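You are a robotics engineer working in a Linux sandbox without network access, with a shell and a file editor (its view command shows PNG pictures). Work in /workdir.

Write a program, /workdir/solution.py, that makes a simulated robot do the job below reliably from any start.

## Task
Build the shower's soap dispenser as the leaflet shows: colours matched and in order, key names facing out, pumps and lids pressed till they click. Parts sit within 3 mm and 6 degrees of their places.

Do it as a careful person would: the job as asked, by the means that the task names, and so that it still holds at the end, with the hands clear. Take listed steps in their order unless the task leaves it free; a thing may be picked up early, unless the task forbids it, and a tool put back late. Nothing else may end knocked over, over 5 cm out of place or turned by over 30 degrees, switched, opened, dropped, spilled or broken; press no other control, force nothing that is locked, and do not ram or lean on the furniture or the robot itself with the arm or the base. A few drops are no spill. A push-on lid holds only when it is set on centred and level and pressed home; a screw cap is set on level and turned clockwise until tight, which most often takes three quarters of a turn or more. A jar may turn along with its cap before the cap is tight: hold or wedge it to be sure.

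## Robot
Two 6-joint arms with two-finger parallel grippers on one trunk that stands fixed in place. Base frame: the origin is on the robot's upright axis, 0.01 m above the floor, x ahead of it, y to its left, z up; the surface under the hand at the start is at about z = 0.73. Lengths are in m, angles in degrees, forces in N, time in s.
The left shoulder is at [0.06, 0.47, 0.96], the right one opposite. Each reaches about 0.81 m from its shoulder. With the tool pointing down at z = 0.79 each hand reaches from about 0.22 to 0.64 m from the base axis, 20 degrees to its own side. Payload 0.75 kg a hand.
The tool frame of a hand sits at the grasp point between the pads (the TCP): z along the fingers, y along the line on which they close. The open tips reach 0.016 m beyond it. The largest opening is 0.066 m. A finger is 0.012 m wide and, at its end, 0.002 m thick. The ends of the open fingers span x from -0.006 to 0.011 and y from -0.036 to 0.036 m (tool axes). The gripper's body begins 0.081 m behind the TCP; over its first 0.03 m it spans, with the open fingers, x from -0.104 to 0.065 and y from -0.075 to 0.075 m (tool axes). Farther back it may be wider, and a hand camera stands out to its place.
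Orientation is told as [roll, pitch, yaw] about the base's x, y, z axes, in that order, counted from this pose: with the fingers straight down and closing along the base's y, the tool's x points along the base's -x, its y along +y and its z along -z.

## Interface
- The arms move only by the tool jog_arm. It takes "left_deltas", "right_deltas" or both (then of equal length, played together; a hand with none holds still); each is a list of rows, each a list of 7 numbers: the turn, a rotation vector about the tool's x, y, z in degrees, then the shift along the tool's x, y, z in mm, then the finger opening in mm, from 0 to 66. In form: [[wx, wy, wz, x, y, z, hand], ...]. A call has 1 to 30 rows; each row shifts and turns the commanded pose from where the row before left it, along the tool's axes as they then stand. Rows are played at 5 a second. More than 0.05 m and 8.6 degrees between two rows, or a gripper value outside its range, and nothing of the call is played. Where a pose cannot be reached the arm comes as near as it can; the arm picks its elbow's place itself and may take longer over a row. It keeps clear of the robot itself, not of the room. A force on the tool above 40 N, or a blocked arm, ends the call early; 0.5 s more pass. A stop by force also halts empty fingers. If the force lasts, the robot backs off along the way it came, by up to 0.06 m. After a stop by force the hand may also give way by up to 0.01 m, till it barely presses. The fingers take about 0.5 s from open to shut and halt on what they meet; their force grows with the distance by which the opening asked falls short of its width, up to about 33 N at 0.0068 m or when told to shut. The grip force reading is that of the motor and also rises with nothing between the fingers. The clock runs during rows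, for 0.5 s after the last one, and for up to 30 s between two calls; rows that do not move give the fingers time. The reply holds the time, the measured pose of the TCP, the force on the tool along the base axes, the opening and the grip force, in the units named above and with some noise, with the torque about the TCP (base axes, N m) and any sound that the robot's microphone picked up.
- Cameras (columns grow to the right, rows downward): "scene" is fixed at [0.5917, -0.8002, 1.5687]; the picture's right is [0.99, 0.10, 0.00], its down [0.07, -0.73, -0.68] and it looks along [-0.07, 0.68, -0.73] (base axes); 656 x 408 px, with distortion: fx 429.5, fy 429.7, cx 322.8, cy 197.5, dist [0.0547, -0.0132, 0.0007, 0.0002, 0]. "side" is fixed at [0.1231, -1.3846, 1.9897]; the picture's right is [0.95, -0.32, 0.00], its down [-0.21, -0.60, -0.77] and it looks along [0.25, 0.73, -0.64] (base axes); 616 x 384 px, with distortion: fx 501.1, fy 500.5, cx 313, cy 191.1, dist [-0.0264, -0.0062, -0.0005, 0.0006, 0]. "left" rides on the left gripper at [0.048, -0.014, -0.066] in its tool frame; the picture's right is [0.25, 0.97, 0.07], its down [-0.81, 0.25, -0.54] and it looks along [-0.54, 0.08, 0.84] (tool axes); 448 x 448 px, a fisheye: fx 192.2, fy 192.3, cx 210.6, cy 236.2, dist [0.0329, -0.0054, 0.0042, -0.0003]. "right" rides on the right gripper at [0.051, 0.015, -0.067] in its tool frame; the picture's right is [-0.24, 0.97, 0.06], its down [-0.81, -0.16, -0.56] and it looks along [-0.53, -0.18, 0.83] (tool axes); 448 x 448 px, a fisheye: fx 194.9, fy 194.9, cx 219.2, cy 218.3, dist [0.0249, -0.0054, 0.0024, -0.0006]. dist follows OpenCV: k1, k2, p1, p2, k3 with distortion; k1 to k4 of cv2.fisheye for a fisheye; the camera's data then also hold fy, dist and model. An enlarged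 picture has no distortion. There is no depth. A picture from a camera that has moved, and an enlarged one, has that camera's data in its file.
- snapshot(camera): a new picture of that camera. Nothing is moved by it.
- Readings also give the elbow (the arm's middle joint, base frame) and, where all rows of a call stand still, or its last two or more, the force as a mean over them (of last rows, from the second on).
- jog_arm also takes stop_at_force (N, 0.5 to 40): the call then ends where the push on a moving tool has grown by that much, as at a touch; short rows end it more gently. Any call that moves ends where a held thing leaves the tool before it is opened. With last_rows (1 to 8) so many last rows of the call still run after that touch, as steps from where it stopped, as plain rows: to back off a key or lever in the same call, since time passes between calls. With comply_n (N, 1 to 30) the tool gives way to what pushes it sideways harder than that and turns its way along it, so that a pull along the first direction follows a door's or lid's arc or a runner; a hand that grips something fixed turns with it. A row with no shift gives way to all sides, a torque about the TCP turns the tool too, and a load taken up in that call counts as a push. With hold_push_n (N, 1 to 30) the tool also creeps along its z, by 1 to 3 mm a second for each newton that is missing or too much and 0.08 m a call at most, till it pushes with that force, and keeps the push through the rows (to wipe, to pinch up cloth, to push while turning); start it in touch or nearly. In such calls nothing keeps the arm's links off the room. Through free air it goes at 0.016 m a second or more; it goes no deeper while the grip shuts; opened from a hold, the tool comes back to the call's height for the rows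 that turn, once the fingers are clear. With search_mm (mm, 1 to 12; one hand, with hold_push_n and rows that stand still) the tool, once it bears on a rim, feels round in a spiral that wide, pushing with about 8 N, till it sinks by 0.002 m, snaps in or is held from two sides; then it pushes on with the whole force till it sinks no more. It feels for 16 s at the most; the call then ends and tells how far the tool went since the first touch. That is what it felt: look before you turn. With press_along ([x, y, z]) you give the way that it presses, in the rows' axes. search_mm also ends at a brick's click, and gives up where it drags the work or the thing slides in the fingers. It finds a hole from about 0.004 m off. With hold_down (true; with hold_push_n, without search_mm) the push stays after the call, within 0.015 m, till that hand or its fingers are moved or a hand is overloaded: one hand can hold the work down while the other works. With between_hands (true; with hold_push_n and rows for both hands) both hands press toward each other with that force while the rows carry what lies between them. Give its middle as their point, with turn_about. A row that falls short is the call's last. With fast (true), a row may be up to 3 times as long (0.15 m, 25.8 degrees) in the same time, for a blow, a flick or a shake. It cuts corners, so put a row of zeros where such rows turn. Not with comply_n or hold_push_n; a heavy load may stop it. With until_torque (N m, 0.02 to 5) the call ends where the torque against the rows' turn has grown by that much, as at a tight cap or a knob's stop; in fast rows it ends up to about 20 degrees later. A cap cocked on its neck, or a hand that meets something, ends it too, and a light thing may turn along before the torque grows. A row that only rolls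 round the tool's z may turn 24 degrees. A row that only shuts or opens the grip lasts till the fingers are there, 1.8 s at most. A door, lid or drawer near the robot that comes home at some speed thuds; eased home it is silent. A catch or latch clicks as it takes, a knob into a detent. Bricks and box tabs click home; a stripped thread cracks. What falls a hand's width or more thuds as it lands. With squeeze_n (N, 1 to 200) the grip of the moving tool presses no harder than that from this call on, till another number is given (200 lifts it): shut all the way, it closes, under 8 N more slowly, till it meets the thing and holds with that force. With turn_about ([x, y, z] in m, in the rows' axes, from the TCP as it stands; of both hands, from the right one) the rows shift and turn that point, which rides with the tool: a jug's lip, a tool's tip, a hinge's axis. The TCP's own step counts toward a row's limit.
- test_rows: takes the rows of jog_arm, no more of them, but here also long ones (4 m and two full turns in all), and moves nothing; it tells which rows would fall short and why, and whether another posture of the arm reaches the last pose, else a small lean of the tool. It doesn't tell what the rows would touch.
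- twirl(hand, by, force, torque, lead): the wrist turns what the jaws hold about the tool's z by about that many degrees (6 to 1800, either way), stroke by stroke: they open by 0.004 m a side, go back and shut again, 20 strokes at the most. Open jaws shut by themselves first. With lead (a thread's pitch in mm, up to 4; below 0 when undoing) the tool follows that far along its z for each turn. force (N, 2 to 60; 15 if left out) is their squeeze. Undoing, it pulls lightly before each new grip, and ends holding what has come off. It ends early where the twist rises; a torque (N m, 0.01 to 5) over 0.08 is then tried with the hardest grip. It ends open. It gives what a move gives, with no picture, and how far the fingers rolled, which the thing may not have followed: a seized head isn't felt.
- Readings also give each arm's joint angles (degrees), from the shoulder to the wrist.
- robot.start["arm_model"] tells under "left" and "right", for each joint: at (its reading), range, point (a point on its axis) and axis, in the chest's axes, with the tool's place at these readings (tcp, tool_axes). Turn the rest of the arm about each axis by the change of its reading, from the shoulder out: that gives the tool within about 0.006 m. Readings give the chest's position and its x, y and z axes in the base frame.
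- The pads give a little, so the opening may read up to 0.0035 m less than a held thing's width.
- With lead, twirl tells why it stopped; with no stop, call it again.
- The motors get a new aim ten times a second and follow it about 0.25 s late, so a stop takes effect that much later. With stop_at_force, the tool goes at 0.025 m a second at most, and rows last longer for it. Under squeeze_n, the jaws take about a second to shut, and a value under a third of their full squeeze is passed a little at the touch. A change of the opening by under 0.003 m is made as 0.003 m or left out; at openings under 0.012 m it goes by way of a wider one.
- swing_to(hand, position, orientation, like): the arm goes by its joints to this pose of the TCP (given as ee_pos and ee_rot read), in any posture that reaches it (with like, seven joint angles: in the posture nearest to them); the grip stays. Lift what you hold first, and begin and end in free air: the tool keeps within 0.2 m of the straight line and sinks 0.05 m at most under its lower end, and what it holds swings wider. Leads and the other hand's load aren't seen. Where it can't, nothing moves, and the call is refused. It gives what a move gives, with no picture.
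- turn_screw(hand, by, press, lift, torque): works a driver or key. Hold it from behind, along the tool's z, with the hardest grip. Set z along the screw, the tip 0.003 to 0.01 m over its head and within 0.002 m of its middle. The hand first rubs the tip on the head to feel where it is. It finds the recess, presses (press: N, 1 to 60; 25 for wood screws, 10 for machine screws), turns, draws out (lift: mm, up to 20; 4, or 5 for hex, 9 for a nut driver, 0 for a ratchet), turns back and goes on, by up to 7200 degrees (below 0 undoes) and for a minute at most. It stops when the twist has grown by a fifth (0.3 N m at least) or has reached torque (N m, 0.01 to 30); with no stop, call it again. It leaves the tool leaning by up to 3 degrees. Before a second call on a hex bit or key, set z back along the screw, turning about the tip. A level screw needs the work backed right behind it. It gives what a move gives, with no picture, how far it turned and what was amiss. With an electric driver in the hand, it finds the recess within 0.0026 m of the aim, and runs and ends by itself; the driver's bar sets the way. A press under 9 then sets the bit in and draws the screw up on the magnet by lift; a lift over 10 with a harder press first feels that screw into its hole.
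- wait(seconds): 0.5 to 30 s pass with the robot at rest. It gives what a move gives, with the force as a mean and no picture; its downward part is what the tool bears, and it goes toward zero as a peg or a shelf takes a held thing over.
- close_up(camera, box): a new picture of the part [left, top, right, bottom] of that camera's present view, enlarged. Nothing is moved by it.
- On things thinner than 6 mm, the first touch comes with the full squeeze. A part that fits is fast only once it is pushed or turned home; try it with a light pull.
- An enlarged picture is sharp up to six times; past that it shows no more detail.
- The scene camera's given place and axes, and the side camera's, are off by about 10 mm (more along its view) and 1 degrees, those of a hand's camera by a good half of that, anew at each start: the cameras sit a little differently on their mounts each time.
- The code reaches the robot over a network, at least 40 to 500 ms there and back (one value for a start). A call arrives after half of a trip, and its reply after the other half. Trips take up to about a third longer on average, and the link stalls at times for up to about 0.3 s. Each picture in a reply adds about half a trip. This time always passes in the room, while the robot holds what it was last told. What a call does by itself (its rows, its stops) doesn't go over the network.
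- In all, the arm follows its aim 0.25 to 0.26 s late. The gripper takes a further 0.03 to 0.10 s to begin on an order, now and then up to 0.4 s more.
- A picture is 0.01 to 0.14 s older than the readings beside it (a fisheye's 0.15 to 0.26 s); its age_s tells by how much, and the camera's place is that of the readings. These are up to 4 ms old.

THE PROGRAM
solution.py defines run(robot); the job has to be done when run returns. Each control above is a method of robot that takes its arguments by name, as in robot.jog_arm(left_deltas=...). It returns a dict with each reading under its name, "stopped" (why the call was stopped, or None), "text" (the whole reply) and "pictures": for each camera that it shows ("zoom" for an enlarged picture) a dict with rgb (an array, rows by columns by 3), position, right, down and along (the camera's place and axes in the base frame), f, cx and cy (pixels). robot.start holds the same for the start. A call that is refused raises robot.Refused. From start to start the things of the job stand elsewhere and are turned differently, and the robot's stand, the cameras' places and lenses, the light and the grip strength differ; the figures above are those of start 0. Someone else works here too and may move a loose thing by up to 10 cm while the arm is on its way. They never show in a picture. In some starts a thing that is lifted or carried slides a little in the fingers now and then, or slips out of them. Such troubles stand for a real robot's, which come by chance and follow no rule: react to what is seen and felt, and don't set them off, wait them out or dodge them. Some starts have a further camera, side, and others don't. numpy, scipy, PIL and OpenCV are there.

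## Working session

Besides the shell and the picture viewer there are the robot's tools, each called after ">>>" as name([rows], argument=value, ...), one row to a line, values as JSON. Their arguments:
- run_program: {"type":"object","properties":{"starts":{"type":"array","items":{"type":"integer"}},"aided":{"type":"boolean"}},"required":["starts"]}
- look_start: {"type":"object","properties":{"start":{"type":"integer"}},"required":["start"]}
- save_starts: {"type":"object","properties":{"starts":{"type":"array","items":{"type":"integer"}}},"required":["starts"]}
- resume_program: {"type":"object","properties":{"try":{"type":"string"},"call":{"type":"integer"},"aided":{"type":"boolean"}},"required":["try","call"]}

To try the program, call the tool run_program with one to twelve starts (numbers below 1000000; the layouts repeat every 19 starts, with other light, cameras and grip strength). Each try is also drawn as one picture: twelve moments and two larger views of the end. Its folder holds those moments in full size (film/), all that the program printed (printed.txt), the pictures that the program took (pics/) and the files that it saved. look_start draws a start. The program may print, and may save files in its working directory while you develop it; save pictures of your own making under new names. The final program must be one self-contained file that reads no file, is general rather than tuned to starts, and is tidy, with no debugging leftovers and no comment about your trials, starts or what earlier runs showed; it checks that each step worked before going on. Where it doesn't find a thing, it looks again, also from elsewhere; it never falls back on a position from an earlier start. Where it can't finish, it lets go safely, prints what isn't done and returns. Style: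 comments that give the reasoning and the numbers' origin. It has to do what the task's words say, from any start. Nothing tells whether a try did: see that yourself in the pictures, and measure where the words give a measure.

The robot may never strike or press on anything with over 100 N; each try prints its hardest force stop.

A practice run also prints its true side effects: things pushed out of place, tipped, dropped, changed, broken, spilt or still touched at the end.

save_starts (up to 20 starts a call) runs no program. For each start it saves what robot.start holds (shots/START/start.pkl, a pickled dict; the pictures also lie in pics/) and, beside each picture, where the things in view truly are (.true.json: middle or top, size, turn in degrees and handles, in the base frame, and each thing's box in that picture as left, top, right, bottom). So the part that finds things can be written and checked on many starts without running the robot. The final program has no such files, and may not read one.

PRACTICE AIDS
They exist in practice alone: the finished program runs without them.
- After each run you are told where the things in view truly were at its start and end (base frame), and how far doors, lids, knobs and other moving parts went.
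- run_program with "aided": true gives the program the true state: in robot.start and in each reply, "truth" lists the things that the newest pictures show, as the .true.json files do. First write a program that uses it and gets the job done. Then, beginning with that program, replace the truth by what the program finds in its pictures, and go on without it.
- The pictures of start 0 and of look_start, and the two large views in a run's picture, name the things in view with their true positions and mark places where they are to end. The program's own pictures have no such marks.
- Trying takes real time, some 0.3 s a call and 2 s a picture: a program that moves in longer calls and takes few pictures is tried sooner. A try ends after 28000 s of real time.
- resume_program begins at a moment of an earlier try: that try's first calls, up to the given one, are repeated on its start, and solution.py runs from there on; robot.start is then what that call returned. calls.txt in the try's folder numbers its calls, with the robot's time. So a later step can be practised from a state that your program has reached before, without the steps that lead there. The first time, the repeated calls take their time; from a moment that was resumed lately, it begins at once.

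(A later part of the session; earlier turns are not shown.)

```bash
cd /workdir && cat src/i_find.py src/j_plan.py
```

```text
# ---------------------------------------------------------------- finding the leaflet and the parts
# A tint is (log red / green, log blue / green), which hardly changes with brightness or shade.
TINTS = {"grey": (-0.03, 0.05), "green": (-0.68, -0.65), "orange": (0.72, -0.95), "purple": (0.5, 0.85),
         "blue": (-0.75, 0.7)}
LEAN = spin(EX, -30.3 * DEG)        # of the leaflet on its flap


def tints(view, points):
    """The picture's tints at these points of the room."""
    columns, rows = np.round(view.pixels(points)).astype(int).clip(0, view.size - 1).T
    levels = np.log(view.rgb[rows, columns] + 6.0)
    return levels[:, [0, 2]] - levels[:, [1]]


def colours(room, view, points):
    """The name of the colour at each point; "table" where there is none of the parts' colours."""
    cast, table = room.casts[view.camera]
    return np.array([*TINTS, "table"])[cdist(tints(view, points), [*(cast + list(TINTS.values())), table]).argmin(1)]


def learn_casts(room, views):
    """Each camera's tint of the white deck and of the table."""
    deck = carry(room.base.pose, np.array(list(itertools.product(range(-105, 106, 10), (-22, 20), [DECK + 4]))) * MM)
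    table = carry(room.base.pose, lattice(0.18, 0.02) * [2.5, 1, 0])
    for camera in {view.camera for view in views}:
        seen = [np.vstack([tints(view, points[view.shows(points, room.things)]) for view in views
                           if view.camera == camera]) for points in (deck, table)]
        room.casts[camera] = [np.median(values, axis=0) if len(values) else np.zeros(2) for values in seen]


def close_ups(room, thing, margin, count=2, without=None):
    """Enlarged pictures of a thing from the cameras that see it best."""
    points, merits = thing.hull(0.0)[::18], {}
    for camera in [*room.arms, *room.fixed]:
        lens = room.lens(camera)
        share = lens.shows(points, [other for other in room.things if other is not thing]).mean()
        if share > 0.25 and camera != without:
            merits[camera] = share ** 2 * np.sqrt(lens.focal[0] / norm(lens.eye - thing.middle))
    return [room.take(camera, thing.hull(margin)) for camera in sorted(merits, key=merits.get, reverse=True)[:count]]


def best_views(room, views, point, count):
    """The views that show a point of the table largest."""
    views = [view for view in views if view.shows(point[None], room.things)[0]]
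    return sorted(views, key=lambda view: norm(view.eye - point) / view.focal[0])[:count]


def read_leaflet(room, views):
    """Find the leaflet, which leans behind the base; returns the colours of its view from above, left to right."""
    near = best_views(room, views, carry(room.base.pose, np.array([0.1, 0.3, 0.1])), 8)
    feet, size = room.base.pose @ shift([(x, 0.27, 0) for x in np.arange(-0.4, 0.41, 0.1)]), 1.02 * room.scale
    for step in (16 * MM, 6 * MM):      # its place, turn and size: roughly, then finely
        poses = (feet[:, None] @ spin(EZ, np.arange(-2, 3) * step / 0.15) @ LEAN).reshape(-1, 4, 4)
        found = {size: sweep(near, leaflet_shape().scaled(size), poses, lattice(7 * step, step), step, room.things)[0]
                 for size in size + np.arange(-2, 3) * step / 0.3}
        size = max(found, key=lambda size: found[size][0])
        feet = found[size][1][None] @ inverse(LEAN)
    leaflet = Thing(leaflet_shape().scaled(size), found[size][1])
    leaflet.place.allow(2, 8, 0.03)
    close = close_ups(room, leaflet, 0.02)
    sightings = room.sightings(views + close, [leaflet])
    fit(sightings, [leaflet.place], (6, 4, 2.5, 0))
    hues = np.zeros((3, 2))
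    for hue, x in zip(hues, (49, 99, 149)):     # the three keys in that panel, mm from the card's middle and foot
        points = carry(leaflet.pose, lattice(4 * MM, 2 * MM, EX, EZ) + np.array([x, 0, 26]) * size * MM)
        for view in views + close:
            hue += (tints(view, points[view.shows(points, room.things)]) - room.casts[view.camera][0]).sum(0)
    order = [max(SOAPS, key=lambda soap: hue @ unit(np.array(TINTS[soap]))) for hue in hues]
    print("leaflet", round(quality(sightings), 2), order, (inverse(room.base.pose) @ leaflet.pose)[:3, 3].round(3), leaflet.place.offset.round(3))  #DEV
    if quality(sightings) < 0.65 or len(set(order)) < 3:
        return None
    room.leaflet = leaflet
    return order


def agreement(room, part, views):
    """How well these views show a part where it is thought to be; each view may be a millimetre or two off."""
    others = [thing for thing in room.things if thing is not part]
    copies = [Thing(part.shape, part.pose, 0, 1) for _ in views]
    sightings = [Sighting(view, copy, others) for view, copy in zip(views, copies)]
    fit(sightings, [copy.place for copy in copies], (2, 0))
    return quality(sightings)


def refine(room, part, views):
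    """Fit a part that lies on the table to these views; returns how well it fits."""
    part.believe(part.pose, (0.5, 0.5, 8 * part.turnable), (4, 4, 1))
    fit(room.sightings(views, [part]), [part.place])
    gap = room.clearance(np.pad(part.hull(0.0), ((0, 0), (0, 1))), (part, room.fence), table=False)
    return agreement(room, part, views) if gap > -5 * MM else 0.0


def name_side(room, key, views):
    """Above zero if the key's name and white stripes are on its -y face, below zero if on the other."""
    verdict = 0.0
    for view, side in itertools.product(views, (-1, 1)):
        face = np.array(list(itertools.product(range(-12, 13, 3), [side * 10], np.arange(14, 32, 0.5))))
        points = carry(key.pose, face * MM * room.scale)
        shown = view.shows(points, [thing for thing in room.things if thing is not key])
        facing = side * key.pose[:3, 1] @ unit(view.eye - key.middle)
        if facing > 0.2 and shown.mean() > 0.7:
            strength = norm(tints(view, points[shown]) - room.casts[view.camera][0])
            pale = (strength < 0.5 * np.percentile(strength, 80)).mean()
            print("   pale", key, view.camera, side, round(facing, 2), round(pale, 2))  #DEV
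            verdict += -side * facing * np.clip(pale / 0.2 - 1, -1, 1)
    return verdict


class TableMap:
    """The colours that views show on a grid over the table, at the height of the flattest part."""
    STEP, HEIGHT = 4 * MM, 13 * MM

    def __init__(self, room):
        self.room, self.views, self.names, self.weights = room, [], [], []
        # The base is bolted to the middle of a table that is 1.3 m wide, 0.21 m from its front edge.
        grid = np.stack(np.meshgrid(np.arange(-0.63, 0.63, self.STEP), np.arange(-0.2, 0.42, self.STEP), [0.0]), -1)
        self.size, self.floor = grid.shape[:2], carry(room.base.pose, grid.reshape(-1, 3))
        self.cells, self.tree = self.floor + self.HEIGHT * EZ, KDTree(self.floor[:, :2])

    def add(self, view):
        rays = view.eye - self.cells
        self.views.append(view)
        self.names.append(colours(self.room, view, self.cells))
        # Near and steep views smear a tall thing least.
        shown = view.shows(self.cells - rays * self.HEIGHT / rays[:, 2:], self.room.things)
        self.weights.append(shown * view.focal[0] * rays[:, 2] ** 2 / norm(rays) ** 3)

    def explain(self, thing):
        """Discount what a known thing covers."""
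        local = inverse(thing.pose)
        near = np.array(self.tree.query_ball_point(thing.middle[:2], thing.radius + 0.2))
        for view, weights in zip(self.views, self.weights):
            weights[near] *= ~thing.shape.hides(carry(local, view.eye), carry(local, self.cells[near]), 4 * MM)

    def votes(self, colour):
        """For each cell, the share of the views that show this colour there."""
        return sum(w * (names == colour) for w, names in zip(self.weights, self.names)) / (sum(self.weights) + 30)

    def guesses(self, kind, tumbles, votes, cell, views):
        """The best few poses of a kind of part that would cover this cell and lie on voted cells all along."""
        shape = self.room.shapes[kind.name]
        radius = Thing(shape, np.eye(4)).radius
        near = np.array(self.tree.query_ball_point(self.floor[cell, :2], radius + 0.01))
        poses = resting_poses(kind, shape, tumbles, min(15, 6 * MM / radius / DEG))
        cores = carry(poses, fill(*shape.bounds)[:, :3])[:, None, :, :2]
        support = np.array([votes[self.tree.query(core + self.floor[near, None, :2])[1]].mean(-1) for core in cores])
        found = []
        for pose, backed in zip(poses, support > max(0.15, np.sort(support, axis=None)[-1500:][0])):
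            if backed.any():
                places = self.floor[near[backed]]
                middle = places.mean(0)
                found += sweep(views, shape, [shift(middle) @ pose], places - middle, self.STEP, self.room.things)
        return [(score, kind, pose) for score, pose in found]

    def identify(self, colour, votes, cell, tumbled):
        """The part of this colour that lies at a cell, or None."""
        room, kinds = self.room, dict.fromkeys(self.room.lacking(colour))
        spot = Thing(Shape().cone((45, 0), (45, 60)).rings((45, 5), (45, 60)), shift(self.floor[cell]))
        close = close_ups(room, spot, 0.02)
        views = close + best_views(room, self.views, self.cells[cell], 3)
        best, best_match = None, 0.55
        report = []  #DEV
        for kind in kinds:
            guesses = self.guesses(kind, kind.tumbles if tumbled else kind.tumbles[:1], votes, cell, views)
            for _, _, pose in sorted(guesses, key=lambda guess: -guess[0])[:5]:
                part = Part(kind, colour, room.shapes[kind.name], pose)
                match = refine(room, part, views)
                report.append((round(float(match), 2), kind.name, int(np.arctan2(part.pose[1, 0], part.pose[0, 0]) / DEG)))  #DEV
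                if match > best_match:
                    best, best_match = part, match
        print("identify", colour, round(votes[cell], 2), self.floor[cell].round(3), [v.camera for v in close], sorted(set(report))[::-1][:6])  #DEV
        if best:
            best.views = views
            if best.kind.name == "key" and name_side(room, best, close) < 0:
                best.believe(best.pose @ spin(EZ, np.pi))
        return best

    def find_parts(self, tumbled):
        """Add to the room the parts that it lacks and that show in the views."""
        for colour in TINTS:
            tried = np.zeros(len(self.cells), bool)
            for _ in range(len(self.room.lacking(colour)) + 6):
                votes = self.votes(colour)
                blobs = cv2.GaussianBlur(votes.reshape(self.size), (0, 0), 2).ravel() * ~tried
                if blobs.max() < 0.2 or not self.room.lacking(colour):
                    break
                part = self.identify(colour, votes, blobs.argmax(), tumbled)
                if part:
                    self.room.parts.append(part)
                    self.explain(part)
                else:
                    tried |= norm(self.cells - self.cells[blobs.argmax()]) < 0.03


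def tour(room):
    """Pictures of the table's ends and middle from close above, one after another."""
    for arm, side in zip(room.arms.values(), (-1, 1)):
        for x, y in ((0.2, 0.1), (0.45, 0.15), (0.4, -0.1)):
            target = carry(room.base.pose, np.array([side * x, y, 0]))
            postures = room.viewpoints(arm, target, 0.3, 0.42)
            if len(postures):
                rays = unit((arm.tool_at(postures) @ arm.mount.pose)[:, :3, 3] - target)
                room.travel(arm, postures[(rays[:, 2] - 0.1 * abs(postures[:, [3, 5]]).sum(1)).argmax()])
                yield room.take(arm.side)
        room.park(arm)


# ---------------------------------------------------------------- choosing grips and stopovers

SPARE = 10 * MM         # the fingers open this much wider than the part
HOVER = 45 * MM         # the hand comes down and leaves straight over this height


@dataclasses.dataclass
class Move:
    """One pick and place."""
    arm: Arm
    grasp: np.ndarray   # the tool's pose in the part's frame
    width: float
    goal: np.ndarray    # the part's pose afterwards


def grasps(room, kind):
    """Tool poses in a part's frame, from all round each hold's axis, and the widths that they grip."""
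    poses, widths = [], []
    for height, width, axis, bite in kind.holds:
        approach = EX if axis[2] else -EZ
        for sign in (1,) if kind.round and not axis[2] else (1, -1):
            upright = frame(np.column_stack([np.cross(sign * axis, approach), sign * axis, approach]))
            tilts = spin(EY, np.arange(0, 1 if axis[2] else 360, 10) * DEG)
            poses.extend(rise(height * room.scale * MM) @ upright @ tilts @ shift(bite * MM * EZ - TIP))
            widths += [width * room.scale * MM] * len(tilts)
    return np.array(poses), np.array(widths)


def stances(room, arm, part, pose, grips, widths, rough=False):
    """For each grip on a part at this pose, the cost of the best way to stand the arm and that tool pose.

    A rough answer leaves out what the hand would meet, and so is never too high.
    """
    tools = pose @ spin(EZ, np.arange(0, 360, part.kind.repeats) * DEG) @ grips[:, None]
    costs = np.full(tools.shape[:2], np.inf)
    # The fingers have to close nearly level to come down on both sides of the part.
    able = (abs(tools[..., 2, 1]) < 0.2) & (tools[..., 2, 2] < 3 * (tools[..., 2, 3] - room.table) - 0.2)
    joints = arm.solve(rise([[0], [HOVER]]) @ tools[able])
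    margin = joint_margin(joints).min(0)
    # Best are joints far from their ends, a wrist that is little twisted and a hand that points down.
    awkward = (1 - margin / 20).clip(0) ** 2 + 0.1 * norm(joints[0][:, [3, 5]]) ** 2 + 1 + tools[able][:, 2, 2]
    costs[able] = np.where(margin > 0, awkward + 3 * abs(tools[able][:, 2, 1]), np.inf)
    for width in () if rough else set(widths):
        able = np.isfinite(costs) & (widths == width)[:, None]
        joints = arm.solve(rise([[0], [HOVER / 2], [HOVER]]) @ tools[able])
        balls = np.hstack(arm.balls(joints, min(width + SPARE, WIDEST)))
        # The fingertips are steered by sight; the bulky rest of the hand is known less well.
        tips, rest = (room.clearance(balls[:, chosen], [part], 0.012) for chosen in
                      ((balls[:1, :, 3] < 5 * MM).any(0), (balls[:1, :, 3] >= 5 * MM).any(0)))
        tight = 2 * (1 - tips / (4 * MM)).clip(0) ** 2 + 3 * (1 - rest / (12 * MM)) ** 2
        costs[able] += np.where(np.minimum(tips, rest - MM) > 0, tight, np.inf)
    best = np.arange(len(grips)), costs.argmin(1)
    return costs[best], tools[best]


def stopovers(room, part):
    """Poses in which the part could be set down on free spots of the table, as it lies now or upright."""
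    spots = carry(room.base.pose, room.random.uniform((-0.5, -0.14, 0), (0.5, 0.2, 0), (400, 3)))
    reach = max(part.radius + 15 * MM, 45 * MM)
    spots = spots[room.clearance(np.pad(spots + 15 * MM * EZ, ((0, 0), (0, 1)))[:, None], [part], reach, False) >= reach]
    spots = spots[:120]
    lying = shift(-np.r_[part.middle[:2], room.table]) @ part.pose
    rests = np.array([np.eye(4), rise(-carry(lying, part.shape.rim)[:, 2].min()) @ lying])
    return shift(spots) @ spin(EZ, room.random.uniform(0, 2 * np.pi, len(spots))) @ rests[np.arange(len(spots)) % 2]


def plan(room, part, goal):
    """The cost and the first move of the easiest way to bring a part to a pose, by stopovers if need be."""
    arms, (grips, widths) = list(room.arms.values()), grasps(room, part.kind)

    def rate(pose, rough=False):
        return np.concatenate([stances(room, arm, part, pose, grips, widths, rough)[0] for arm in arms])

    poses, exact = [part.pose, goal], {0, 1}
    costs = [rate(pose) for pose in poses]
    if min(costs[0] + costs[1]) > 5:
        poses.extend(stopovers(room, part))
        costs += [rate(pose, True) for pose in poses[2:]]
    costs = np.array(costs)
    links = np.array([(row + costs).min(1) for row in costs])
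    while True:
        totals, after = dijkstra(links + 2, indices=1, return_predecessors=True)
        if after[0] < 0:
            return np.inf, None
        way = [after[0]]
        while way[-1] != 1:
            way.append(after[way[-1]])
        if exact.issuperset(way):
            side, grip = divmod((costs[0] + costs[way[0]]).argmin(), len(grips))
            print("plan", part, round(totals[0], 1), "moves", len(way), arms[side].side, "grip", grip, costs[[0, way[0]], side * len(grips) + grip].round(1))  #DEV
            return totals[0], Move(arms[side], grips[grip], widths[grip], poses[way[0]])
        for node in set(way) - exact:
            costs[node] = rate(poses[node])
            links[node] = links[:, node] = (costs[node] + costs).min(1)
            exact.add(node)


def seat_of(room, kind, station):
    """The pose in which a part belongs at a station: -1 is the left one, 1 the right one."""
    return room.base.pose @ shift(np.array([station * PITCH, *kind.seat]) * room.scale * MM)
```

```bash
cd /workdir && cat dev/x2.py dev/x4.py dev/wrap.py dev/replay.py dev/mk.sh dev/ed.py dev/t18.py dev/v4.py dev/v5.py; df -h /workdir; du -sh runs/* | tail -15
```

```text
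def survey(robot):
    room=Room(robot)
    for arm in room.arms.values(): room.park(arm)
    room.base=find_base(room)
    sightings,views=calibrate(room); views+=list(tour(room))
    views+=[room.take(c) for c in [*room.arms,*room.fixed]]
    learn_casts(room,views)
    room.order=read_leaflet(room,views)
    m=TableMap(room)
    for v in views: m.add(v)
    m.find_parts(False)
    adjust(room,sightings)
    room.fence=Thing(Shape().box((-800,-900,0),(-680,600,900)).box((-900,480,0),(900,600,900)),room.base.pose)
    for p in room.parts: p.views=[]
    return room,m
def run(robot):
    room,m=survey(robot); keep(room,robot); E=[]; bad=[]
    for t in robot.start['truth']:
        p=min(room.parts,key=lambda p:norm(p.middle-t['centre'])); E.append((p.middle-t['centre'])/MM)
        y=(np.arctan2(p.pose[1,0],p.pose[0,0])/DEG-t['yaw']+90*(p.kind.name=='pump')+180)%360-180
        if p.kind.name not in t['name'] or norm(E[-1])>12 or p.kind.name in('key','pump') and abs(y)>4: bad.append((t['name'],str(p),E[-1].round(),round(y)))
    print('! scale %.3f'%room.scale,'found',len(room.parts),room.order,np.median(E,0).round(1),np.median(abs(E-np.median(E,0)),0).round(1),bad)
def show(name,views,ss):
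    ims=[]
    for v in views:
        im=v.rgb.copy()
        for s in ss:
            if s.view is v:
                s.search(4); e,w=s.misfit(0)
                for p,k in zip(s.pixels,w): cv2.circle(im,tuple(int(x) for x in np.round(p*16)),16,(0,255,0) if k>.2 else (255,0,0),-1,cv2.LINE_AA,4)
        ims.append(cv2.resize(im,(int(im.shape[1]*448/im.shape[0]),448)))
    cv2.imwrite('d%03d_%s.png'%(_rec.n,name),np.hstack(ims)[...,::-1])
def fmt(d): return (d[:6]/np.repeat([DEG,MM],3)).round(1)
def pick(room,part,move):
    arm=move.arm; room.park(room.other(arm))
    arm.opening=min(move.width+SPARE,WIDEST)
    tool=stances(room,arm,part,part.pose,move.grasp[None],np.array([move.width]))[1][0]; rel=inverse(part.pose)@tool
    room.travel(arm,arm.solve(rise(HOVER)@tool))
    views=[room.take(arm.side,part.hull(.012))]
    old=part.pose
    part.believe(sweep(views,part.shape,[part.pose],lattice(.012,.001),.001,[t for t in room.things if t is not part])[0][1],(.5,.5,0 if part.kind.round and abs(part.pose[2,2])>.99 else 5),4)
    ss=room.sightings(views,[part]); fit(ss,[part.place],(12,6,3,0)); show('hover',views,ss)
    print(part,'moved',fmt(difference(old,part.pose)),'q',round(quality(ss),2),'tool z',tool[:3,2].round(2))
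    tool=part.pose@rel
    arm.settle(rise(HOVER)@tool,1*MM); arm.line(rise(.003)@tool); print('down miss',fmt(difference(rise(.003)@tool,arm.tool))); arm.settle(tool,1*MM)
    print('at',fmt(difference(tool,arm.tool)))
    arm.grip(0); print('width',arm.width,move.width,fmt(difference(tool,arm.tool)))
    held=inverse(arm.tool)@part.pose; part.holder=arm; arm.held=part
    part.believe(held,(2,5,2),(2,2,2),about=shift(TIP))
    arm.line(rise(HOVER)@tool)
    views=[room.take(arm.side,part.hull(.008))]+close_ups(room,part,.015,1,arm.side)
    ss=room.sightings(views,[part]); fit(ss,[part.place,arm.drift],(16,8,4,0)); show('held',views,ss)
    print('in hand',fmt(part.place.offset),[round(quality([s]),2) for s in ss],'vs nominal',fmt(difference(rel,inverse(arm.load[1]))))
def put_back(room,part,arm,goal):
    tool=goal@inverse(arm.load[1]); arm.line(rise(.002)@tool); arm.line(rise(-.002)@tool,free=False); pose=part.pose
    arm.grip(arm.width+SPARE); part.holder=arm.held=None; part.believe(pose); arm.line(rise(HOVER)@tool)

def watch(room,arm,part,goal):
    other=room.other(arm); target=carry(goal,part.kind.entry*MM*EZ)
    postures=room.viewpoints(other,target,.2,.38)
    if not len(postures): print('no watcher'); return
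    eyes=(other.tool_at(postures)@other.mount.pose)[:,:3,3]
    ghost=Thing(part.shape,rise((part.kind.entry+3)*MM)@goal); tool=ghost.pose@inverse(arm.load[1]); balls=arm.balls(arm.solve(tool),arm.width)
    pts=ghost.hull(0)[::18]; pts=pts[pts[:,2]<target[2]+.02]
    own=unit((tool@arm.mount.pose)[:3,3]-target); merit=[]
    for p,e in zip(postures,eyes):
        v=View(room.robot.start['pictures'][other.side],other.side,[other.tool_at(p)@other.mount.pose],balls)
        ray=unit(e-target)
        merit.append(v.shows(pts,[t for t in room.things if t is not part]).mean()*norm(np.cross(ray,own))*norm(ray[:2])/norm(e-target)**.5-.05*norm(p-other.joints))
    room.travel(other,postures[np.argmax(merit)]); print('watcher',len(postures),max(merit))
def look(room,arm,part,goal,name):
    pts=np.vstack([part.hull(.012),Thing(part.shape,goal).hull(.025)])
    views=[room.take(c,pts) for c in (arm.side,room.other(arm).side)]
    fixed=[room.base]+[p for p in room.parts if p.seated]
    for a in room.arms.values():
        a.drift=Unknown(a.drift.pose,.15,.7)
    for v in views: v.chain=room.lens(v.camera).chain
    ss=room.sightings(views,fixed+[part]); fit(ss,unknowns(ss),(10,5,2.5,0)); show(name,views,ss)
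    e=difference(goal,part.pose); up=(inverse(goal)@part.pose)[:3,2]
    print(name,part,'tilt',(up[:2]/DEG).round(1),'yaw',round(e[2]/DEG,1),'pos',(e[3:]/MM).round(1),'hand',fmt(part.place.offset),'drift',fmt(arm.drift.offset),[(round(float(quality([s])),2)) for s in ss if s.shape is part.shape],round(quality(ss),2))
def target(arm,part,goal,h):
    now=inverse(goal)@part.pose; yaw=np.arctan2(now[1,0]-now[0,1],now[0,0]+now[1,1]); step=part.kind.repeats*DEG
    yaw=yaw if part.kind.round else round(yaw/step)*step
    return goal@rise(h*MM)@spin(EZ,yaw)@inverse(arm.load[1])
def sounds(arm): return [l for l in arm.text.split('\n') if l and not l.startswith(('left','right','chest','clock'))]
def press(arm,point,forces):
    aim0=arm.aim; z0=arm.tool
    for f in forces:
        d=jacobian(arm.joints,point)[3:].T@(-f*EZ)/STIFFNESS
        arm.command(list(np.linspace(arm.aim,aim0+d,4)[1:])+[aim0+d]*2)
        print('press',f,arm.force,((carry(arm.tool,point)-carry(z0,point))/MM).round(1),fmt(difference(z0,arm.tool))[:3],arm.width,sounds(arm))
        if 'snap' in arm.text or 'click' in arm.text: break
    arm.command(list(np.linspace(arm.aim,arm.aim_for(arm.joints),6)[1:]))
def place(room,part,move,forces=()):
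    arm,goal=move.arm,move.goal
    c,tool=stances(room,arm,part,goal,inverse(arm.load[1])[None],np.array([move.width])); tool=tool[0]
    room.travel(arm,arm.solve(rise(HOVER)@tool)); watch(room,arm,part,goal)
    look(room,arm,part,goal,'hover')
    tip=arm.load[1][:3,3]
    t=target(arm,part,goal,part.kind.clear+4); arm.line(t); arm.settle(t,.5*MM,tip); look(room,arm,part,goal,'entry')
    t=target(arm,part,goal,part.kind.entry+2); arm.line(t); arm.settle(t,.4*MM,tip)
    for h in (part.kind.entry-4,0):
        t=target(arm,part,goal,h); arm.line(t,2*MM,free=False); print('down',h,fmt(difference(goal,part.pose)),arm.force,sounds(arm))
    look(room,arm,part,goal,'in')
    if forces: press(arm,tip,forces); look(room,arm,part,goal,'pressed')
    pose=part.pose; arm.grip(arm.width+SPARE); part.holder=arm.held=None; part.believe(pose,(1,1,1-part.kind.round),1.5); arm.line(rise(HOVER)@arm.tool)
    look(room,arm,part,goal,'free'); part.believe(part.pose); part.seated=True
def run(robot):
    room=restore('/workdir/runs/015_start0/state_127.z',robot)
    for u in [*room.fixed.values()]+[u for a in room.arms.values() for u in (a.stand,a.mount,*a.zeros)]: u.allow(0,0)
    room.fence=Thing(Shape().box((-800,-900,0),(-680,600,900)).box((-900,480,0),(900,600,900)),room.base.pose)
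    for name,xy,st,f in (('pump',(.457,.234),0,(8,12,16,20,25,30)),('valve',(.509,-.376),0,(3,)),('key',(.525,-.251),1,(3,)),('tank',(.339,.461),0,(3,10)),('strainer',(.518,.301),0,(2,)),('lid',(.34,.127),0,(5,10,15,20,25,30))):
        part=min((p for p in room.parts if p.kind.name==name),key=lambda p:norm(p.middle[:2]-xy))
        move=plan(room,part,seat_of(room,part.kind,st))[1]
        pick(room,part,move); place(room,part,move,f); keep(room,robot)


# ---- dev wrapper
import pickle as _pk, time as _tm, traceback as _tb, io as _io, zlib as _zl
np.set_printoptions(suppress=True, linewidth=200, legacy='1.25')
class _Rec:
    def __init__(s, robot):
        s._r = robot; s.start = robot.start; s.Refused = robot.Refused; s._f = open('log.pkl', 'wb'); s._put('start', {}, robot.start); s.n = 0; s.wall = 0; s.truth = robot.start.get('truth'); s.clock = 0
    def _put(s, name, kw, r):
        if isinstance(r, dict):
            r = dict(r); r['pictures'] = {c: dict(p, rgb=cv2.imencode('.png', np.ascontiguousarray(p['rgb']), [cv2.IMWRITE_PNG_COMPRESSION, 1])[1]) for c, p in r.get('pictures', {}).items()}
        _pk.dump((name, kw, r), s._f); s._f.flush()
    def __getattr__(s, name):
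        def call(**kw):
            t = _tm.time(); s.n += 1
            try: r = getattr(s._r, name)(**kw)
            except s.Refused as e:
                s._put(name, kw, str(e)); print('REFUSED', name, e); raise
            s.wall += _tm.time() - t; s._put(name, kw, r); s.truth = r.get('truth') or s.truth; s.clock = r.get('clock', s.clock)
            return r
        return call
def keep(obj, robot, tag=''):
    class P(_pk.Pickler):
        def persistent_id(s, o):
            if o is robot: return 'robot'
            if isinstance(o, Kind): return 'kind ' + o.name
            if isinstance(o, type) and globals().get(o.__name__) is o and o.__module__ == Kind.__module__: return 'class ' + o.__name__
    f = _io.BytesIO(); P(f).dump((obj, robot.start, robot.n)); open('state_%d%s.z' % (robot.n, tag), 'wb').write(_zl.compress(f.getvalue(), 1))
def restore(path, robot):
    class U(_pk.Unpickler):
        def persistent_load(s, k):
            if k == 'robot': return robot
            a, b = k.split()
            return next(x for x in KINDS if x.name == b) if a == 'kind' else globals()[b]
    obj, robot.start, robot.n = U(_io.BytesIO(_zl.decompress(open(path, 'rb').read()))).load()
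    return obj
_run = run
def run(robot):
    global _rec
    _rec = r = _Rec(robot); t = _tm.time()
    try: _run(r)
    finally:
        import resource
        print('calls', r.n, 'wall %.0f in calls %.0f cpu %.0f clock %.0f MB %d' % (_tm.time() - t, r.wall, _tm.process_time(), r.clock, resource.getrusage(0).ru_maxrss / 1000))
import builtins as _b
_out = open('out.txt', 'w')
def print(*a, **k):
    _b.print(_rec.n, *a, **k, file=_out, flush=True)
    if a and str(a[0]).startswith(('calls', 'Not done', 'Done', '!')): _b.print(*a, **k)
"""replay a recorded run offline: from replay import *; robot=Replay(dir)"""
import os
os.environ.update(OMP_NUM_THREADS="1",OPENBLAS_NUM_THREADS="1")
import pickle,cv2,numpy as np,glob,os,sys
from util import sheet,save
def records(d):
    f=open(d+'/log.pkl','rb')
    while True:
        try: yield pickle.load(f)
        except (EOFError,pickle.UnpicklingError): return
def thaw(r):
    if isinstance(r,dict): r=dict(r,pictures={c:dict(p,rgb=cv2.imdecode(p['rgb'],1)) for c,p in r['pictures'].items()})
    return r
class End(BaseException): pass
class Replay:
    class Refused(Exception): pass
    def __init__(s,d,stop=None):
        s.it=records(d); s.start=thaw(next(s.it)[2]); s.n=0; s.stop=stop; s.truth=s.start.get('truth'); s.clock=0
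    def __getattr__(s,name):
        if name.startswith('__'): raise AttributeError(name)
        def call(**kw):
            if s.n==s.stop: raise End('stop')
            try: n,k,r=next(s.it)
            except StopIteration: raise End('end of log')
            s.n+=1
            if n!=name or k.get('camera')!=kw.get('camera'): raise End(f'diverged at {s.n}: {name} {kw.get("camera")} vs {n} {k.get("camera")}')
            if isinstance(r,str): raise s.Refused(r)
            s.truth=r.get('truth') or s.truth; s.clock=r.get('clock',s.clock)
            return thaw(r)
        return call
def source(): return ''.join(open(f).read() for f in sorted(glob.glob('/workdir/src/*.py')))
def load_src(g,text=None):
    p='/tmp/src_%d.py'%os.getpid(); text=text or source(); open(p,'w').write(text); exec(compile(text,p,'exec'),g)
def draw(view,ss,up=1):
    im=cv2.resize(view.rgb,None,fx=up,fy=up,interpolation=cv2.INTER_CUBIC)
    for s in ss:
        if s.view is not view: continue
        s.search(4); e,w=s.misfit(0)
        for p,k in zip(s.pixels,w): cv2.circle(im,tuple(int(v) for v in np.round(((p+.5)*up-.5)*16)),14,(0,255,0) if k>.2 else (255,0,0),-1,cv2.LINE_AA,4)
    return im
np.set_printoptions(suppress=True,linewidth=200,legacy='1.25')
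def load_all(g):
    """src with keep/restore from the wrapper"""
    w=open('/workdir/dev/wrap.py').read(); load_src(g,source()+w[:w.index('_run = run')])
class Pool:
    """answers pictures from a log by the nearest box (arms stand still)"""
    class Refused(Exception): pass
    def __init__(s,d,first,last=10**6):
        s.pics=[(i,k,r) for i,(n,k,r) in enumerate(records(d)) if first<=i<=last and n in('close_up','snapshot')]; s.n=0
    def close_up(s,camera,box):
        c=[(abs(np.subtract(k['box'],box)).sum(),i,r) for i,k,r in s.pics if k['camera']==camera and 'box' in k]
        if c and min(c)[0]<.8*(box[2]-box[0]): return thaw(min(c)[2])
        r=[r for i,k,r in s.pics if k['camera']==camera and 'box' not in k][-1]
        return dict(pictures=dict(zoom=thaw(r)['pictures'][camera]))
    def get(s,room,n):
        i,k,r=next(p for p in s.pics if p[0]==n); return room.lens(k['camera'],list(thaw(r)['pictures'].values())[0])
def load_run(g,d):
    """the run's own code, muted, and its replay"""
    src=open(f'/workdir/runs/{d}/solution.py').read(); load_src(g,src[:src.index('_run = run')])
    g['_rec']=r=Replay('/workdir/runs/'+d); os.chdir('/tmp'); g['show']=g['keep']=g['print']=lambda *a,**k:0
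    return r
import builtins; P=builtins.print
#!/bin/bash
# mk.sh [extra run file]: dev build
cd /workdir; cat src/*.py $1 dev/wrap.py > solution.py; python3 -m pyflakes solution.py 2>/dev/null | grep -v redefinition; python3 -c "import ast;ast.parse(open('solution.py').read())"
def sub(f,a,b):
    f='/workdir/'+f; s=open(f).read(); assert s.count(a)==1,(f,a,s.count(a)); open(f,'w').write(s.replace(a,b))
def span(f,a,b,new):
    """replace from the start of a to the start of b (None: the end)"""
    f='/workdir/'+f; s=open(f).read(); assert s.count(a)==1,(f,a,s.count(a)); i=s.index(a); j=s.index(b,i+1) if b else len(s); open(f,'w').write(s[:i]+new+s[j:])
# planner on all layouts from the truth
from replay import *
import time,json
load_all(globals())
class R:
    def snapshot(s,camera): return s.start
    def close_up(s,camera,box): return dict(pictures=dict(zoom=s.start['pictures'][camera]))
def layout(st):
    r=R(); r.start=pickle.load(open(f'shots/{st}/start.pkl','rb')); room=Room(r)
    T={(t['name'],*t['centre']):t for f in glob.glob(f'shots/{st}/pics/*.true.json') for t in json.load(open(f))['things']}.values()
    bar=next(t for t in T if 'bar' in t['name']); room.scale=bar['size'][0]/.266; room.table=bar['foot_top_z'][0]
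    f=f'/tmp/base{st}.npy'
    if not os.path.exists(f):
        v=View(r.start['pictures']['scene']); sh=base_shape().scaled(room.scale); spots=lattice(.5,.1)+[.5,0,room.table]; spots=spots[abs(spots[:,0]-.5)<.15]
        B=[]
        for _,p in sweep([v],sh,(shift(spots)[:,None]@spin(EZ,np.arange(-130,-49,5)*DEG)).reshape(-1,4,4),lattice(.072,.005),.005)[:4]:
            b=Thing(sh,p,(0,0,5),(20,20,0)); s=Sighting(v,b); fit([s],[b.place]); B.append((quality([s]),b.pose))
        np.save(f,max(B,key=lambda x:x[0])[1])
    room.base=Thing(base_shape().scaled(room.scale),np.load(f)); room.shapes={n:s.scaled(room.scale) for n,s in part_shapes().items()}
    room.leaflet=Thing(leaflet_shape(),room.base.pose@shift([.24,.24,0])@LEAN); room.fence=Thing(Shape().box((-800,-900,0),(-660,600,900)),room.base.pose)
    for t in T:
        k=next(k for k in KINDS if k.name==t['name'].split()[-1]); sh=room.shapes[k.name]
        room.parts.append(Part(k,t['name'].split()[0] if len(k.colours)>1 else k.colours[0],sh,shift([*t['centre'][:2],room.table])@spin(EZ,(t['yaw']-90*(k.name=='pump'))*DEG)@resting_poses(k,sh,k.tumbles[:1],360)[0]))
    return room
if __name__=='__main__':
  import builtins
  for st in map(int,sys.argv[1:]):
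    room=layout(st); t=time.process_time(); o=[]
    print=lambda *a: o.append(f'{a[1].kind.name[:2]}{a[5][0].upper()}{a[7]}:{a[2]}'+('x%d'%a[4] if a[4]>1 else ''))
    for k in KINDS:
        for i,p in enumerate([p for p in room.parts if p.kind is k]):
            s=seat_of(room,k,0 if k.name=='bar' else SOAPS.index(p.colour)-1 if p.colour in SOAPS else i-1)
            c,m=plan(room,p,s)
            if not m: o.append('NONE:'+str(p))
            p.believe(s)
    builtins.print(st,'%.0fs'%(time.process_time()-t),*o)
# v4.py run first last : texts of calls
from replay import *
d=sys.argv[1]; a,b=map(int,sys.argv[2:4])
for i,(n,k,r) in enumerate(records('runs/'+d)):
    if a<=i<=b:
        kk={x:(v if 'deltas' not in x else (len(v),np.round(v[0],1).tolist(),np.round(np.sum(v,0)[:6],1).tolist())) for x,v in k.items()}
        if isinstance(r,str): print(i,n,kk,r); continue
        side='left' if 'left_deltas' in k or k.get('hand')=='left' else 'right'
        extra=[l for l in r['text'].split('\n') if l and not l.startswith(('left_','right_','chest','clock'))] if n not in('close_up','snapshot') else ''
        print(i,n,kk,*([r[side+'_'+x] for x in ('joint angles','wrist_force','grip_width','grip_force')] if side+'_ee_pos' in r else []),extra)
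# v5.py run out [width] patterns... : pack debug pictures
import sys,glob,cv2,numpy as np
d,out,h=sys.argv[1:4]; h=int(h); fs=sorted({f for p in sys.argv[4:] for f in glob.glob(f'/workdir/runs/{d}/d*{p}*.png')})
rows=[[]]; W=1800
for f in fs:
    im=cv2.imread(f); im=cv2.resize(im,(im.shape[1]*h//im.shape[0],h),interpolation=cv2.INTER_AREA)[:,:W].copy(); cv2.putText(im,f.split('/')[-1][1:-4],(3,14),0,.5,(0,255,255),1)
    if sum(i.shape[1] for i in rows[-1])+im.shape[1]>W: rows.append([])
    rows[-1].append(im)
rows=[np.hstack(r) for r in rows if r]; W=max(r.shape[1] for r in rows)
cv2.imwrite(f'/workdir/pics/{out}.png',np.vstack([np.pad(r,((0,0),(0,W-r.shape[1]),(0,0))) for r in rows])); print(len(fs),len(rows))
Filesystem      Size  Used Avail Use% Mounted on
/dev/vda        252G  3.0G   79G   4% /
55M	runs/015_start6
57M	runs/015_start7
19M	runs/016_start0
40M	runs/017_start0
76M	runs/018_start0
5.5M	runs/019_start0
59M	runs/020_start1
52M	runs/020_start2
60M	runs/020_start3
60M	runs/020_start4
62M	runs/020_start5
56M	runs/020_start6
62M	runs/020_start7
59M	runs/020_start8
65M	runs/020_start9
```

```bash
cd /workdir && cat runs/018_start0/out.txt | cut -c1-230; ls runs/018_start0 | head -60; ls start0/pics
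```

```text
127 plan grey pump 4.2 moves 1 left grip 31 [0.4 1.9]
129 grey pump moved [-0.1 -0.1  0.  -0.7  0.8 -0.3] q 0.91 tool z [-0.34 -0.55 -0.76]
132 down miss [ 0.1  0.   0.2  0.4 -0.6  0.4]
133 at [ 0.   0.   0.3  0.2 -0.4  0.3]
134 width 0.0364 0.037886671936830166 [ 0.3  0.3  0.   0.  -1.1  0.1]
137 in hand [ 0.1  0.1 -0.3 -0.2 -1.2 -0.2] [0.89, 0.87] vs nominal [0.2 0.2 0.3 0.3 0.1 0.3]
141 watcher 53 1.603804278984072
143 hover grey pump tilt [ 0.  -0.1] yaw 150.1 pos [-0.1 -2.3 43. ] hand [ 0.1 -0.3 -0.3 -0.3 -1.3 -0.3] drift [-0.   0.  -0.1  0.4  0.   0.8] [0.81, 0.88] 0.91
151 entry grey pump tilt [-0.  -0.6] yaw 149.4 pos [ 2.5  1.6 24.5] hand [-0.  -0.4 -0.2 -0.4 -1.1 -0.2] drift [ 0.   0.1 -0.1  0.1  0.2  0.1] [0.82, 0.87] 0.9
158 down 13 [  0.   -0.1 149.7  -0.   -0.3  15.3] [0.  2.7 3.7] []
159 down 0 [  0.4  -0.1 149.6   0.3   0.3   1.7] [-6.2  8.5  4.5] []
161 in grey pump tilt [ 0.3 -0.2] yaw 149.7 pos [0.5 0.  1.8] hand [-0.  -0.5 -0.1 -0.4 -1.2 -0.2] drift [-0.   0.   0.  -0.1 -0.2 -0.2] [0.82, 0.82] 0.89
162 press 8 [-6.7  6.1 13.3] [ 0.2 -0.  -0.2] [ 0.  -0.  -0.2] 0.0364 []
163 press 12 [-5.4  5.  16.1] [ 0.6  0.1 -0.3] [-0.1 -0.3 -0.2] 0.0364 []
164 press 16 [-6.3  7.3 19.4] [ 0.6  0.2 -0.3] [-0.3 -0.2 -0.3] 0.0364 []
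165 press 20 [-6.6  3.4 23.8] [ 0.2  0.5 -1.1] [-0.3 -0.1 -0.3] 0.0364 ['heard: snap']
168 pressed grey pump tilt [ 0. -0.] yaw 150.3 pos [ 0.1 -0.1  0.6] hand [ 0.  -0.5 -0.2 -0.4 -1.2 -0.3] drift [-0.   0.   0.   0.1 -0.1 -0.2] [0.85, 0.86] 0.92
172 free grey pump tilt [0.1 0.1] yaw 150.3 pos [-0.1 -0.3  0.5] hand [-0.   0.2  0.  -0.2  0.1 -0.1] drift [ 0.  -0.1  0.   0.3 -0.   0.4] [0.86, 0.88] 0.92
172 plan blue valve 3.2 moves 1 right grip 33 [0.6 0.7]
177 blue valve moved [-0.2  0.1 -0.  -0.   0.4  0.3] q 0.77 tool z [ 0.25  0.44 -0.87]
178 down miss [ 0.2 -0.1 -0.2 -0.7 -2.2  0. ]
182 at [-0.2 -0.2 -0.   0.1  0.5  0.2]
183 width 0.0112 0.013126091064728559 [ 0.2 -0.3  0.  -1.2 -2.7 -1.6]
186 in hand [-3.6  0.7  1.9 -0.9 -4.1  2.5] [0.68, 0.46] vs nominal [ 3.8 -1.1 -1.9  0.1  2.6 -3.7]
190 watcher 63 1.2509953657196342
192 hover blue valve tilt [-3.4 -3.9] yaw 71.5 pos [ 1.9 -3.  47.1] hand [ 0.  -0.2 -2.1  0.3 -2.7 -1.6] drift [-0.  -0.1 -0.   0.6  0.3  1. ] [0.67, 0.65] 0.86
200 entry blue valve tilt [ 2.2 -2.3] yaw 72.5 pos [-2.5  3.  17.2] hand [-0.5 -2.8 -2.7  0.6 -2.6 -1.8] drift [-0.  -0.1 -0.   0.  -0.2  0.4] [0.67, 0.66] 0.87
207 down 6.5 [ 0.3  0.1 72.6  0.6 -0.4  6.9] [ 8.4  7.8 -1.3] []
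208 down 0 [ 0.4 -0.1 72.6  0.4  0.6  2.9] [-12.3 -10.8   3.8] []
210 in blue valve tilt [-1.1  1.5] yaw 70.3 pos [ 0.9 -0.3  2.6] hand [ 0.3 -0.5 -0.6  1.4 -2.8 -1.5] drift [-0.  -0.1  0.  -0.1  0.2 -0.1] [0.68, 0.51] 0.86
211 press 3 [-7.1 -7.3  5.4] [ 0.1 -0.2 -1.5] [ 0.1  0.2 -0.1] 0.0112 []
214 pressed blue valve tilt [ 2.4 -0.4] yaw 70.3 pos [-0.9  0.8  1.6] hand [-1.  -4.3  0.3  0.6 -2.4 -2. ] drift [-0.  -0.1  0.   0.3  0.1 -0.2] [0.79, 0.66] 0.89
218 free blue valve tilt [ 1.3 -0.3] yaw 70.3 pos [-0.3  0.3  1.6] hand [-1.1 -0.1  0.  -0.3 -0.5 -0. ] drift [-0.  -0.  -0.   0.1 -0.4 -0.1] [0.88, 0.72] 0.9
218 plan purple key 2.5 moves 1 right grip 142 [0.4 0.1]
223 purple key moved [ 0.4  0.   0.1 -0.7  0.   1.3] q 0.86 tool z [-0.11  0.33 -0.94]
229 down miss [ 0.1  0.1  0.1  0.6  1.1 -0.1]
231 at [0.2 0.2 0.2 0.4 0.5 0.3]
232 width 0.0462 0.04733347990008178 [-0.   0.1  0.1 -0.6  1.4  0.3]
235 in hand [-0.4  0.2  0.2 -2.1  1.5  1.7] [0.79, 0.85] vs nominal [ 0.4 -0.1 -0.   1.6  0.1 -1.4]
239 watcher 37 0.9343511172282457
241 hover purple key tilt [ 0.1 -3. ] yaw 0.5 pos [-2.3  0.3 46.6] hand [-0.5 -2.8 -0.1 -1.   1.3  0.1] drift [-0.  -0.  -0.1  0.4 -0.1  0.9] [0.86, 0.78] 0.92
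249 entry purple key tilt [0.  0.1] yaw -0.4 pos [ 1.3  1.  15.4] hand [-0.7 -2.8 -0.1 -1.   1.3  0.2] drift [-0.   0.1 -0.   0.5 -0.3  0.4] [0.85, 0.72] 0.9
256 down 6 [ 0.2  0.   0.1 -0.1  0.8  9. ] [-4.  -4.   4.2] []
257 down 0 [0.5 0.1 0.2 0.1 1.1 8.8] [-2.5 -2.4 15.5] []
259 in purple key tilt [0.3 3. ] yaw -0.3 pos [-0.8 -0.3  9.7] hand [-0.7  0.7  0.4 -0.5  1.6 -0. ] drift [-0.  -0.1  0.  -0.2  0.5 -0.5] [0.8, 0.74] 0.87
260 press 3 [-4.8 -5.1 15. ] [-0.1 -0.1  0. ] [0.1 0.  0.1] 0.0462 []
263 pressed purple key tilt [0.2 3.2] yaw -0.5 pos [-0.6 -0.6  9.6] hand [-0.7  0.9  0.3 -0.5  1.5  0. ] drift [ 0.  -0.   0.  -0.1 -0.1  0.1] [0.78, 0.74] 0.88
267 free purple key tilt [0.2 4.3] yaw -0.4 pos [0.2 1.7 7.9] hand [-0.2  1.1  0.1  2.7 -0.2 -1.7] drift [ 0.   0.   0.  -0.2 -0.2  0.1] [0.29, 0.38] 0.72
267 plan orange tank 3.0 moves 1 left grip 4 [0.2 0.8]
271 orange tank moved [ 0.  -0.1 -0.   1.2 -1.4  3. ] q 0.82 tool z [-0.64 -0.   -0.76]
277 down miss [ 0.1  0.8 -0.   2.8 -1.   2.4]
282 at [-0.1  0.1  0.  -1.   0.1 -0.1]
283 width 0.0473 0.049322281576555806 [-0.   0.1  0.  -1.  -0.1 -0.1]
286 in hand [ 0.5 -0.   0.7  0.1 -0.7 -0.5] [0.76, 0.89] vs nominal [-0.5  0.1 -0.6 -1.1  0.6  0.5]
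290 watcher 35 1.1291788477752402
292 hover orange tank tilt [-3.1  1.8] yaw -121.2 pos [ 3.  -4.  45.2] hand [-2.9 -0.1 -0.2 -0.1  0.8 -0.8] drift [-0.1  0.1 -0.1 -0.5 -0.2  0.4] [0.71, 0.88] 0.86
296 entry orange tank tilt [ 0.6 -0.3] yaw -120.8 pos [-0.7  0.9 30.2] hand [-2.3 -0.  -0.1  0.   0.5 -0.8] drift [-0.1  0.  -0.  -0.1 -0.2 -0. ] [0.75, 0.86] 0.83
303 down 7.5 [  -0.2    0.2 -120.7    0.4   -1.     6.3] [-1.   1.3  0.6] []
304 down 0 [  -0.2    0.2 -121.2    1.1   -1.2    1.5] [-0.6  1.9  3.8] []
306 in orange tank tilt [ 0.3 -0.1] yaw -121.4 pos [ 0.8 -1.   1.5] hand [-2.3  0.1  0.2  0.2  0.5 -0.8] drift [-0.  -0.1 -0.  -0.1 -0.1  0.1] [0.76, 0.84] 0.86
307 press 3 [-2.2  0.3  8.3] [ 0.7 -0.3 -0.1] [ 0.   0.3 -0.1] 0.0473 []
308 press 10 [ 0.8 -3.3 12.1] [ 0.6  0.1 -0.1] [ 0.1  0.3 -0.5] 0.0473 []
311 pressed orange tank tilt [0.2 0.1] yaw -121.0 pos [ 0.5 -1.   1.4] hand [-2.4 -0.2  0.2  0.1  0.5 -0.9] drift [-0.1  0.  -0.  -0.  -0.1 -0. ] [0.75, 0.85] 0.86
315 free orange tank tilt [-0.8  0.6] yaw -121.0 pos [ 0.2 -0.7  1. ] hand [-1.1  0.3  0.   0.4  1.2 -0.4] drift [-0.  -0.  -0.  -0.3 -0.3  0.1] [0.83, 0.84] 0.87
315 plan grey strainer 3.1 moves 1 left grip 33 [0.5 0.6]
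320 grey strainer moved [ 0.1  0.4 -0.  -1.  -0.7  2.7] q 0.86 tool z [ 0.48  0.17 -0.86]
325 down miss [ 0.1 -0.   0.2  2.9  1.8  1. ]
329 at [ 0.1 -0.2  0.7  0.3  0.4 -0.3]
330 width 0.0105 0.012131690226491547 [ 0.  -0.2  0.7  0.3  0.6 -0.4]
333 in hand [ 0.1  0.4 -0.  -0.   0.5 -0. ] [0.82, 0.83] vs nominal [-0.1 -0.6  0.7  0.4  0.1 -0.4]
336 watcher 92 -0.04652083274302536
338 hover grey strainer tilt [-0.3  0.1] yaw 10.1 pos [-3.3  0.2 45.6] hand [ 0.1  0.1 -0.1 -0.1  0.4 -0. ] drift [ 0.2 -0.1 -0.   0.9  0.1  0.5] [0.79, 0.85] 0.82
342 entry grey strainer tilt [0.1 0. ] yaw 10.1 pos [-0.1 -0.1 24.6] hand [ 0.   0.3 -0.   0.   0.4 -0.1] drift [ 0.  -0.  -0.  -0.   0.1  0.1] [0.76, 0.86] 0.84
349 down 6 [-0.2  0.3 10.1 -1.2 -1.4  4.1] [ 9.3 -9.8  0.1] []
350 down 0 [-0.2  0.3 10.2 -1.7 -1.2  0.7] [-6.2  5.1  3.5] []
352 in grey strainer tilt [-0.1 -0.2] yaw 10.2 pos [-1.5 -1.   0.5] hand [-0.1 -0.2  0.1 -0.1  0.4 -0.1] drift [-0.  -0.  -0.1  0.2 -0.   0.2] [0.75, 0.82] 0.85
353 press 2 [-6.3  6.2  6.1] [ 0.6 -0.5 -0.3] [-0. -0.  0.] 0.0105 []
356 pressed grey strainer tilt [-0.1 -0.1] yaw 10.2 pos [-0.4 -0.4  0.3] hand [-0.   0.1  0.  -0.1  0.4 -0.1] drift [ 0.  -0.1  0.   0.   0.  -0.3] [0.66, 0.82] 0.82
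360 free grey strainer tilt [ 0.1 -0. ] yaw 10.2 pos [-1.1 -0.8  0.4] hand [ 0.1  0.1  0.  -0.5  0.5  0.1] drift [ 0.1 -0.  -0.   0.1  0.2  0.3] [0.83, 0.83] 0.87
360 plan green lid 3.4 moves 1 left grip 32 [0.9 0.5]
364 green lid moved [ 0.1  0.4 -0.  -0.1 -0.3  2.1] q 0.89 tool z [ 0.56  0.32 -0.76]
370 down miss [ 0.2 -0.  -0.  -0.  -1.9 -0.1]
375 at [-0.1 -0.2  0.2 -0.6  0.4  0.3]
376 width 0.0541 0.05548756677362527 [-0.  -0.  -0.  -0.9  1.8 -0.1]
379 in hand [ 0.3  0.3  0.  -0.   1.5 -0.6] [0.81, 0.86] vs nominal [-0.3 -0.3 -0.  -0.8  0.2  0.5]
383 watcher 78 1.1951639192825798
385 hover green lid tilt [-0.4 -0. ] yaw 10.4 pos [-2.8  0.9 46.4] hand [ 0.1  0.3  0.2  0.1  1.7 -0.6] drift [ 0.1 -0.1 -0.1  1.4  0.4  0.1] [0.82, 0.85] 0.81
393 entry green lid tilt [-0.4 -0.1] yaw 10.3 pos [ 0.9  0.5 30.4] hand [ 0.2  0.3  0.2 -0.   1.6 -0.6] drift [ 0.  -0.1 -0.  -0.6 -0.   0.1] [0.78, 0.87] 0.81
397 down 8 [ 0.3 -0.2 10.1  0.9 -0.  11.8] [ 0.8 -0.9  3.9] []
398 down 0 [ 0.4 -0.7 10.2  0.9  1.5  8.2] [-1.4  2.5  6.1] []
400 in green lid tilt [0.8 0.8] yaw 10.5 pos [0.5 0.4 7.8] hand [ 0.1  2.4  0.3  0.2  1.7 -0.3] drift [-0.1 -0.2 -0.3  0.9 -0.6 -0.3] [0.82, 0.88] 0.83
401 press 5 [-0.1 -0.9  6.2] [-1.9  0.9 -7. ] [ 0.1  0.7 -0.2] 0.0541 []
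402 press 10 [-2.1  0.4 11.5] [-2.6  2.6 -7.9] [-0.4  1.4 -0. ] 0.0541 []
403 press 15 [ 2.4 -2.4 17. ] [-2.9  2.9 -8.1] [-0.4  1.5 -0.1] 0.0541 []
404 press 20 [ 2.1 -3.4 22.1] [-3.   3.8 -8.4] [-0.6  1.7 -0.1] 0.0541 []
405 press 25 [ 3.2 -3.9 26.6] [-4.6  5.3 -9.6] [-0.9  2.3 -0. ] 0.0541 []
406 press 30 [ 3.2 -3.9 28.4] [ -7.    6.9 -11.7] [-1.   3.1 -0.2] 0.0541 []
409 pressed green lid tilt [4.2 8.1] yaw 11.2 pos [-5.3 -3.1 -3.9] hand [ 2.9  6.7 -2.1  0.7  2.6  1.9] drift [ 0.   0.4  0.1 -2.   0.   0.2] [0.55, 0.11] 0.49
413 free green lid tilt [0.6 0.7] yaw 11.2 pos [ 0.3 -0.2 -0.8] hand [-1.7 -8.1  0.   2.2 -4.3  3.2] drift [-0.  -0.1  0.   1.4 -0.2  0. ] [0.91, 0.87] 0.84
413 calls 413 wall 403 in calls 389 cpu 16 clock 723 MB 187
calls.txt
d129_hover.png
d137_held.png
d143_hover.png
d151_entry.png
d161_in.png
d168_pressed.png
d172_free.png
d177_hover.png
d186_held.png
d192_hover.png
d200_entry.png
d210_in.png
d214_pressed.png
d218_free.png
d223_hover.png
d235_held.png
d241_hover.png
d249_entry.png
d259_in.png
d263_pressed.png
d267_free.png
d271_hover.png
d286_held.png
d292_hover.png
d296_entry.png
d306_in.png
d311_pressed.png
d315_free.png
d320_hover.png
d333_held.png
d338_hover.png
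d342_entry.png
d352_in.png
d356_pressed.png
d360_free.png
d364_hover.png
d379_held.png
d385_hover.png
d393_entry.png
d400_in.png
d409_pressed.png
d413_free.png
film
film.png
log.pkl
out.txt
pics
printed.txt
solution.py
state_172.z
state_218.z
state_267.z
state_315.z
state_360.z
state_413.z
000_left.json
000_left.png
000_right.json
000_right.png
000_scene.json
000_scene.png
000_side.json
000_side.png
```

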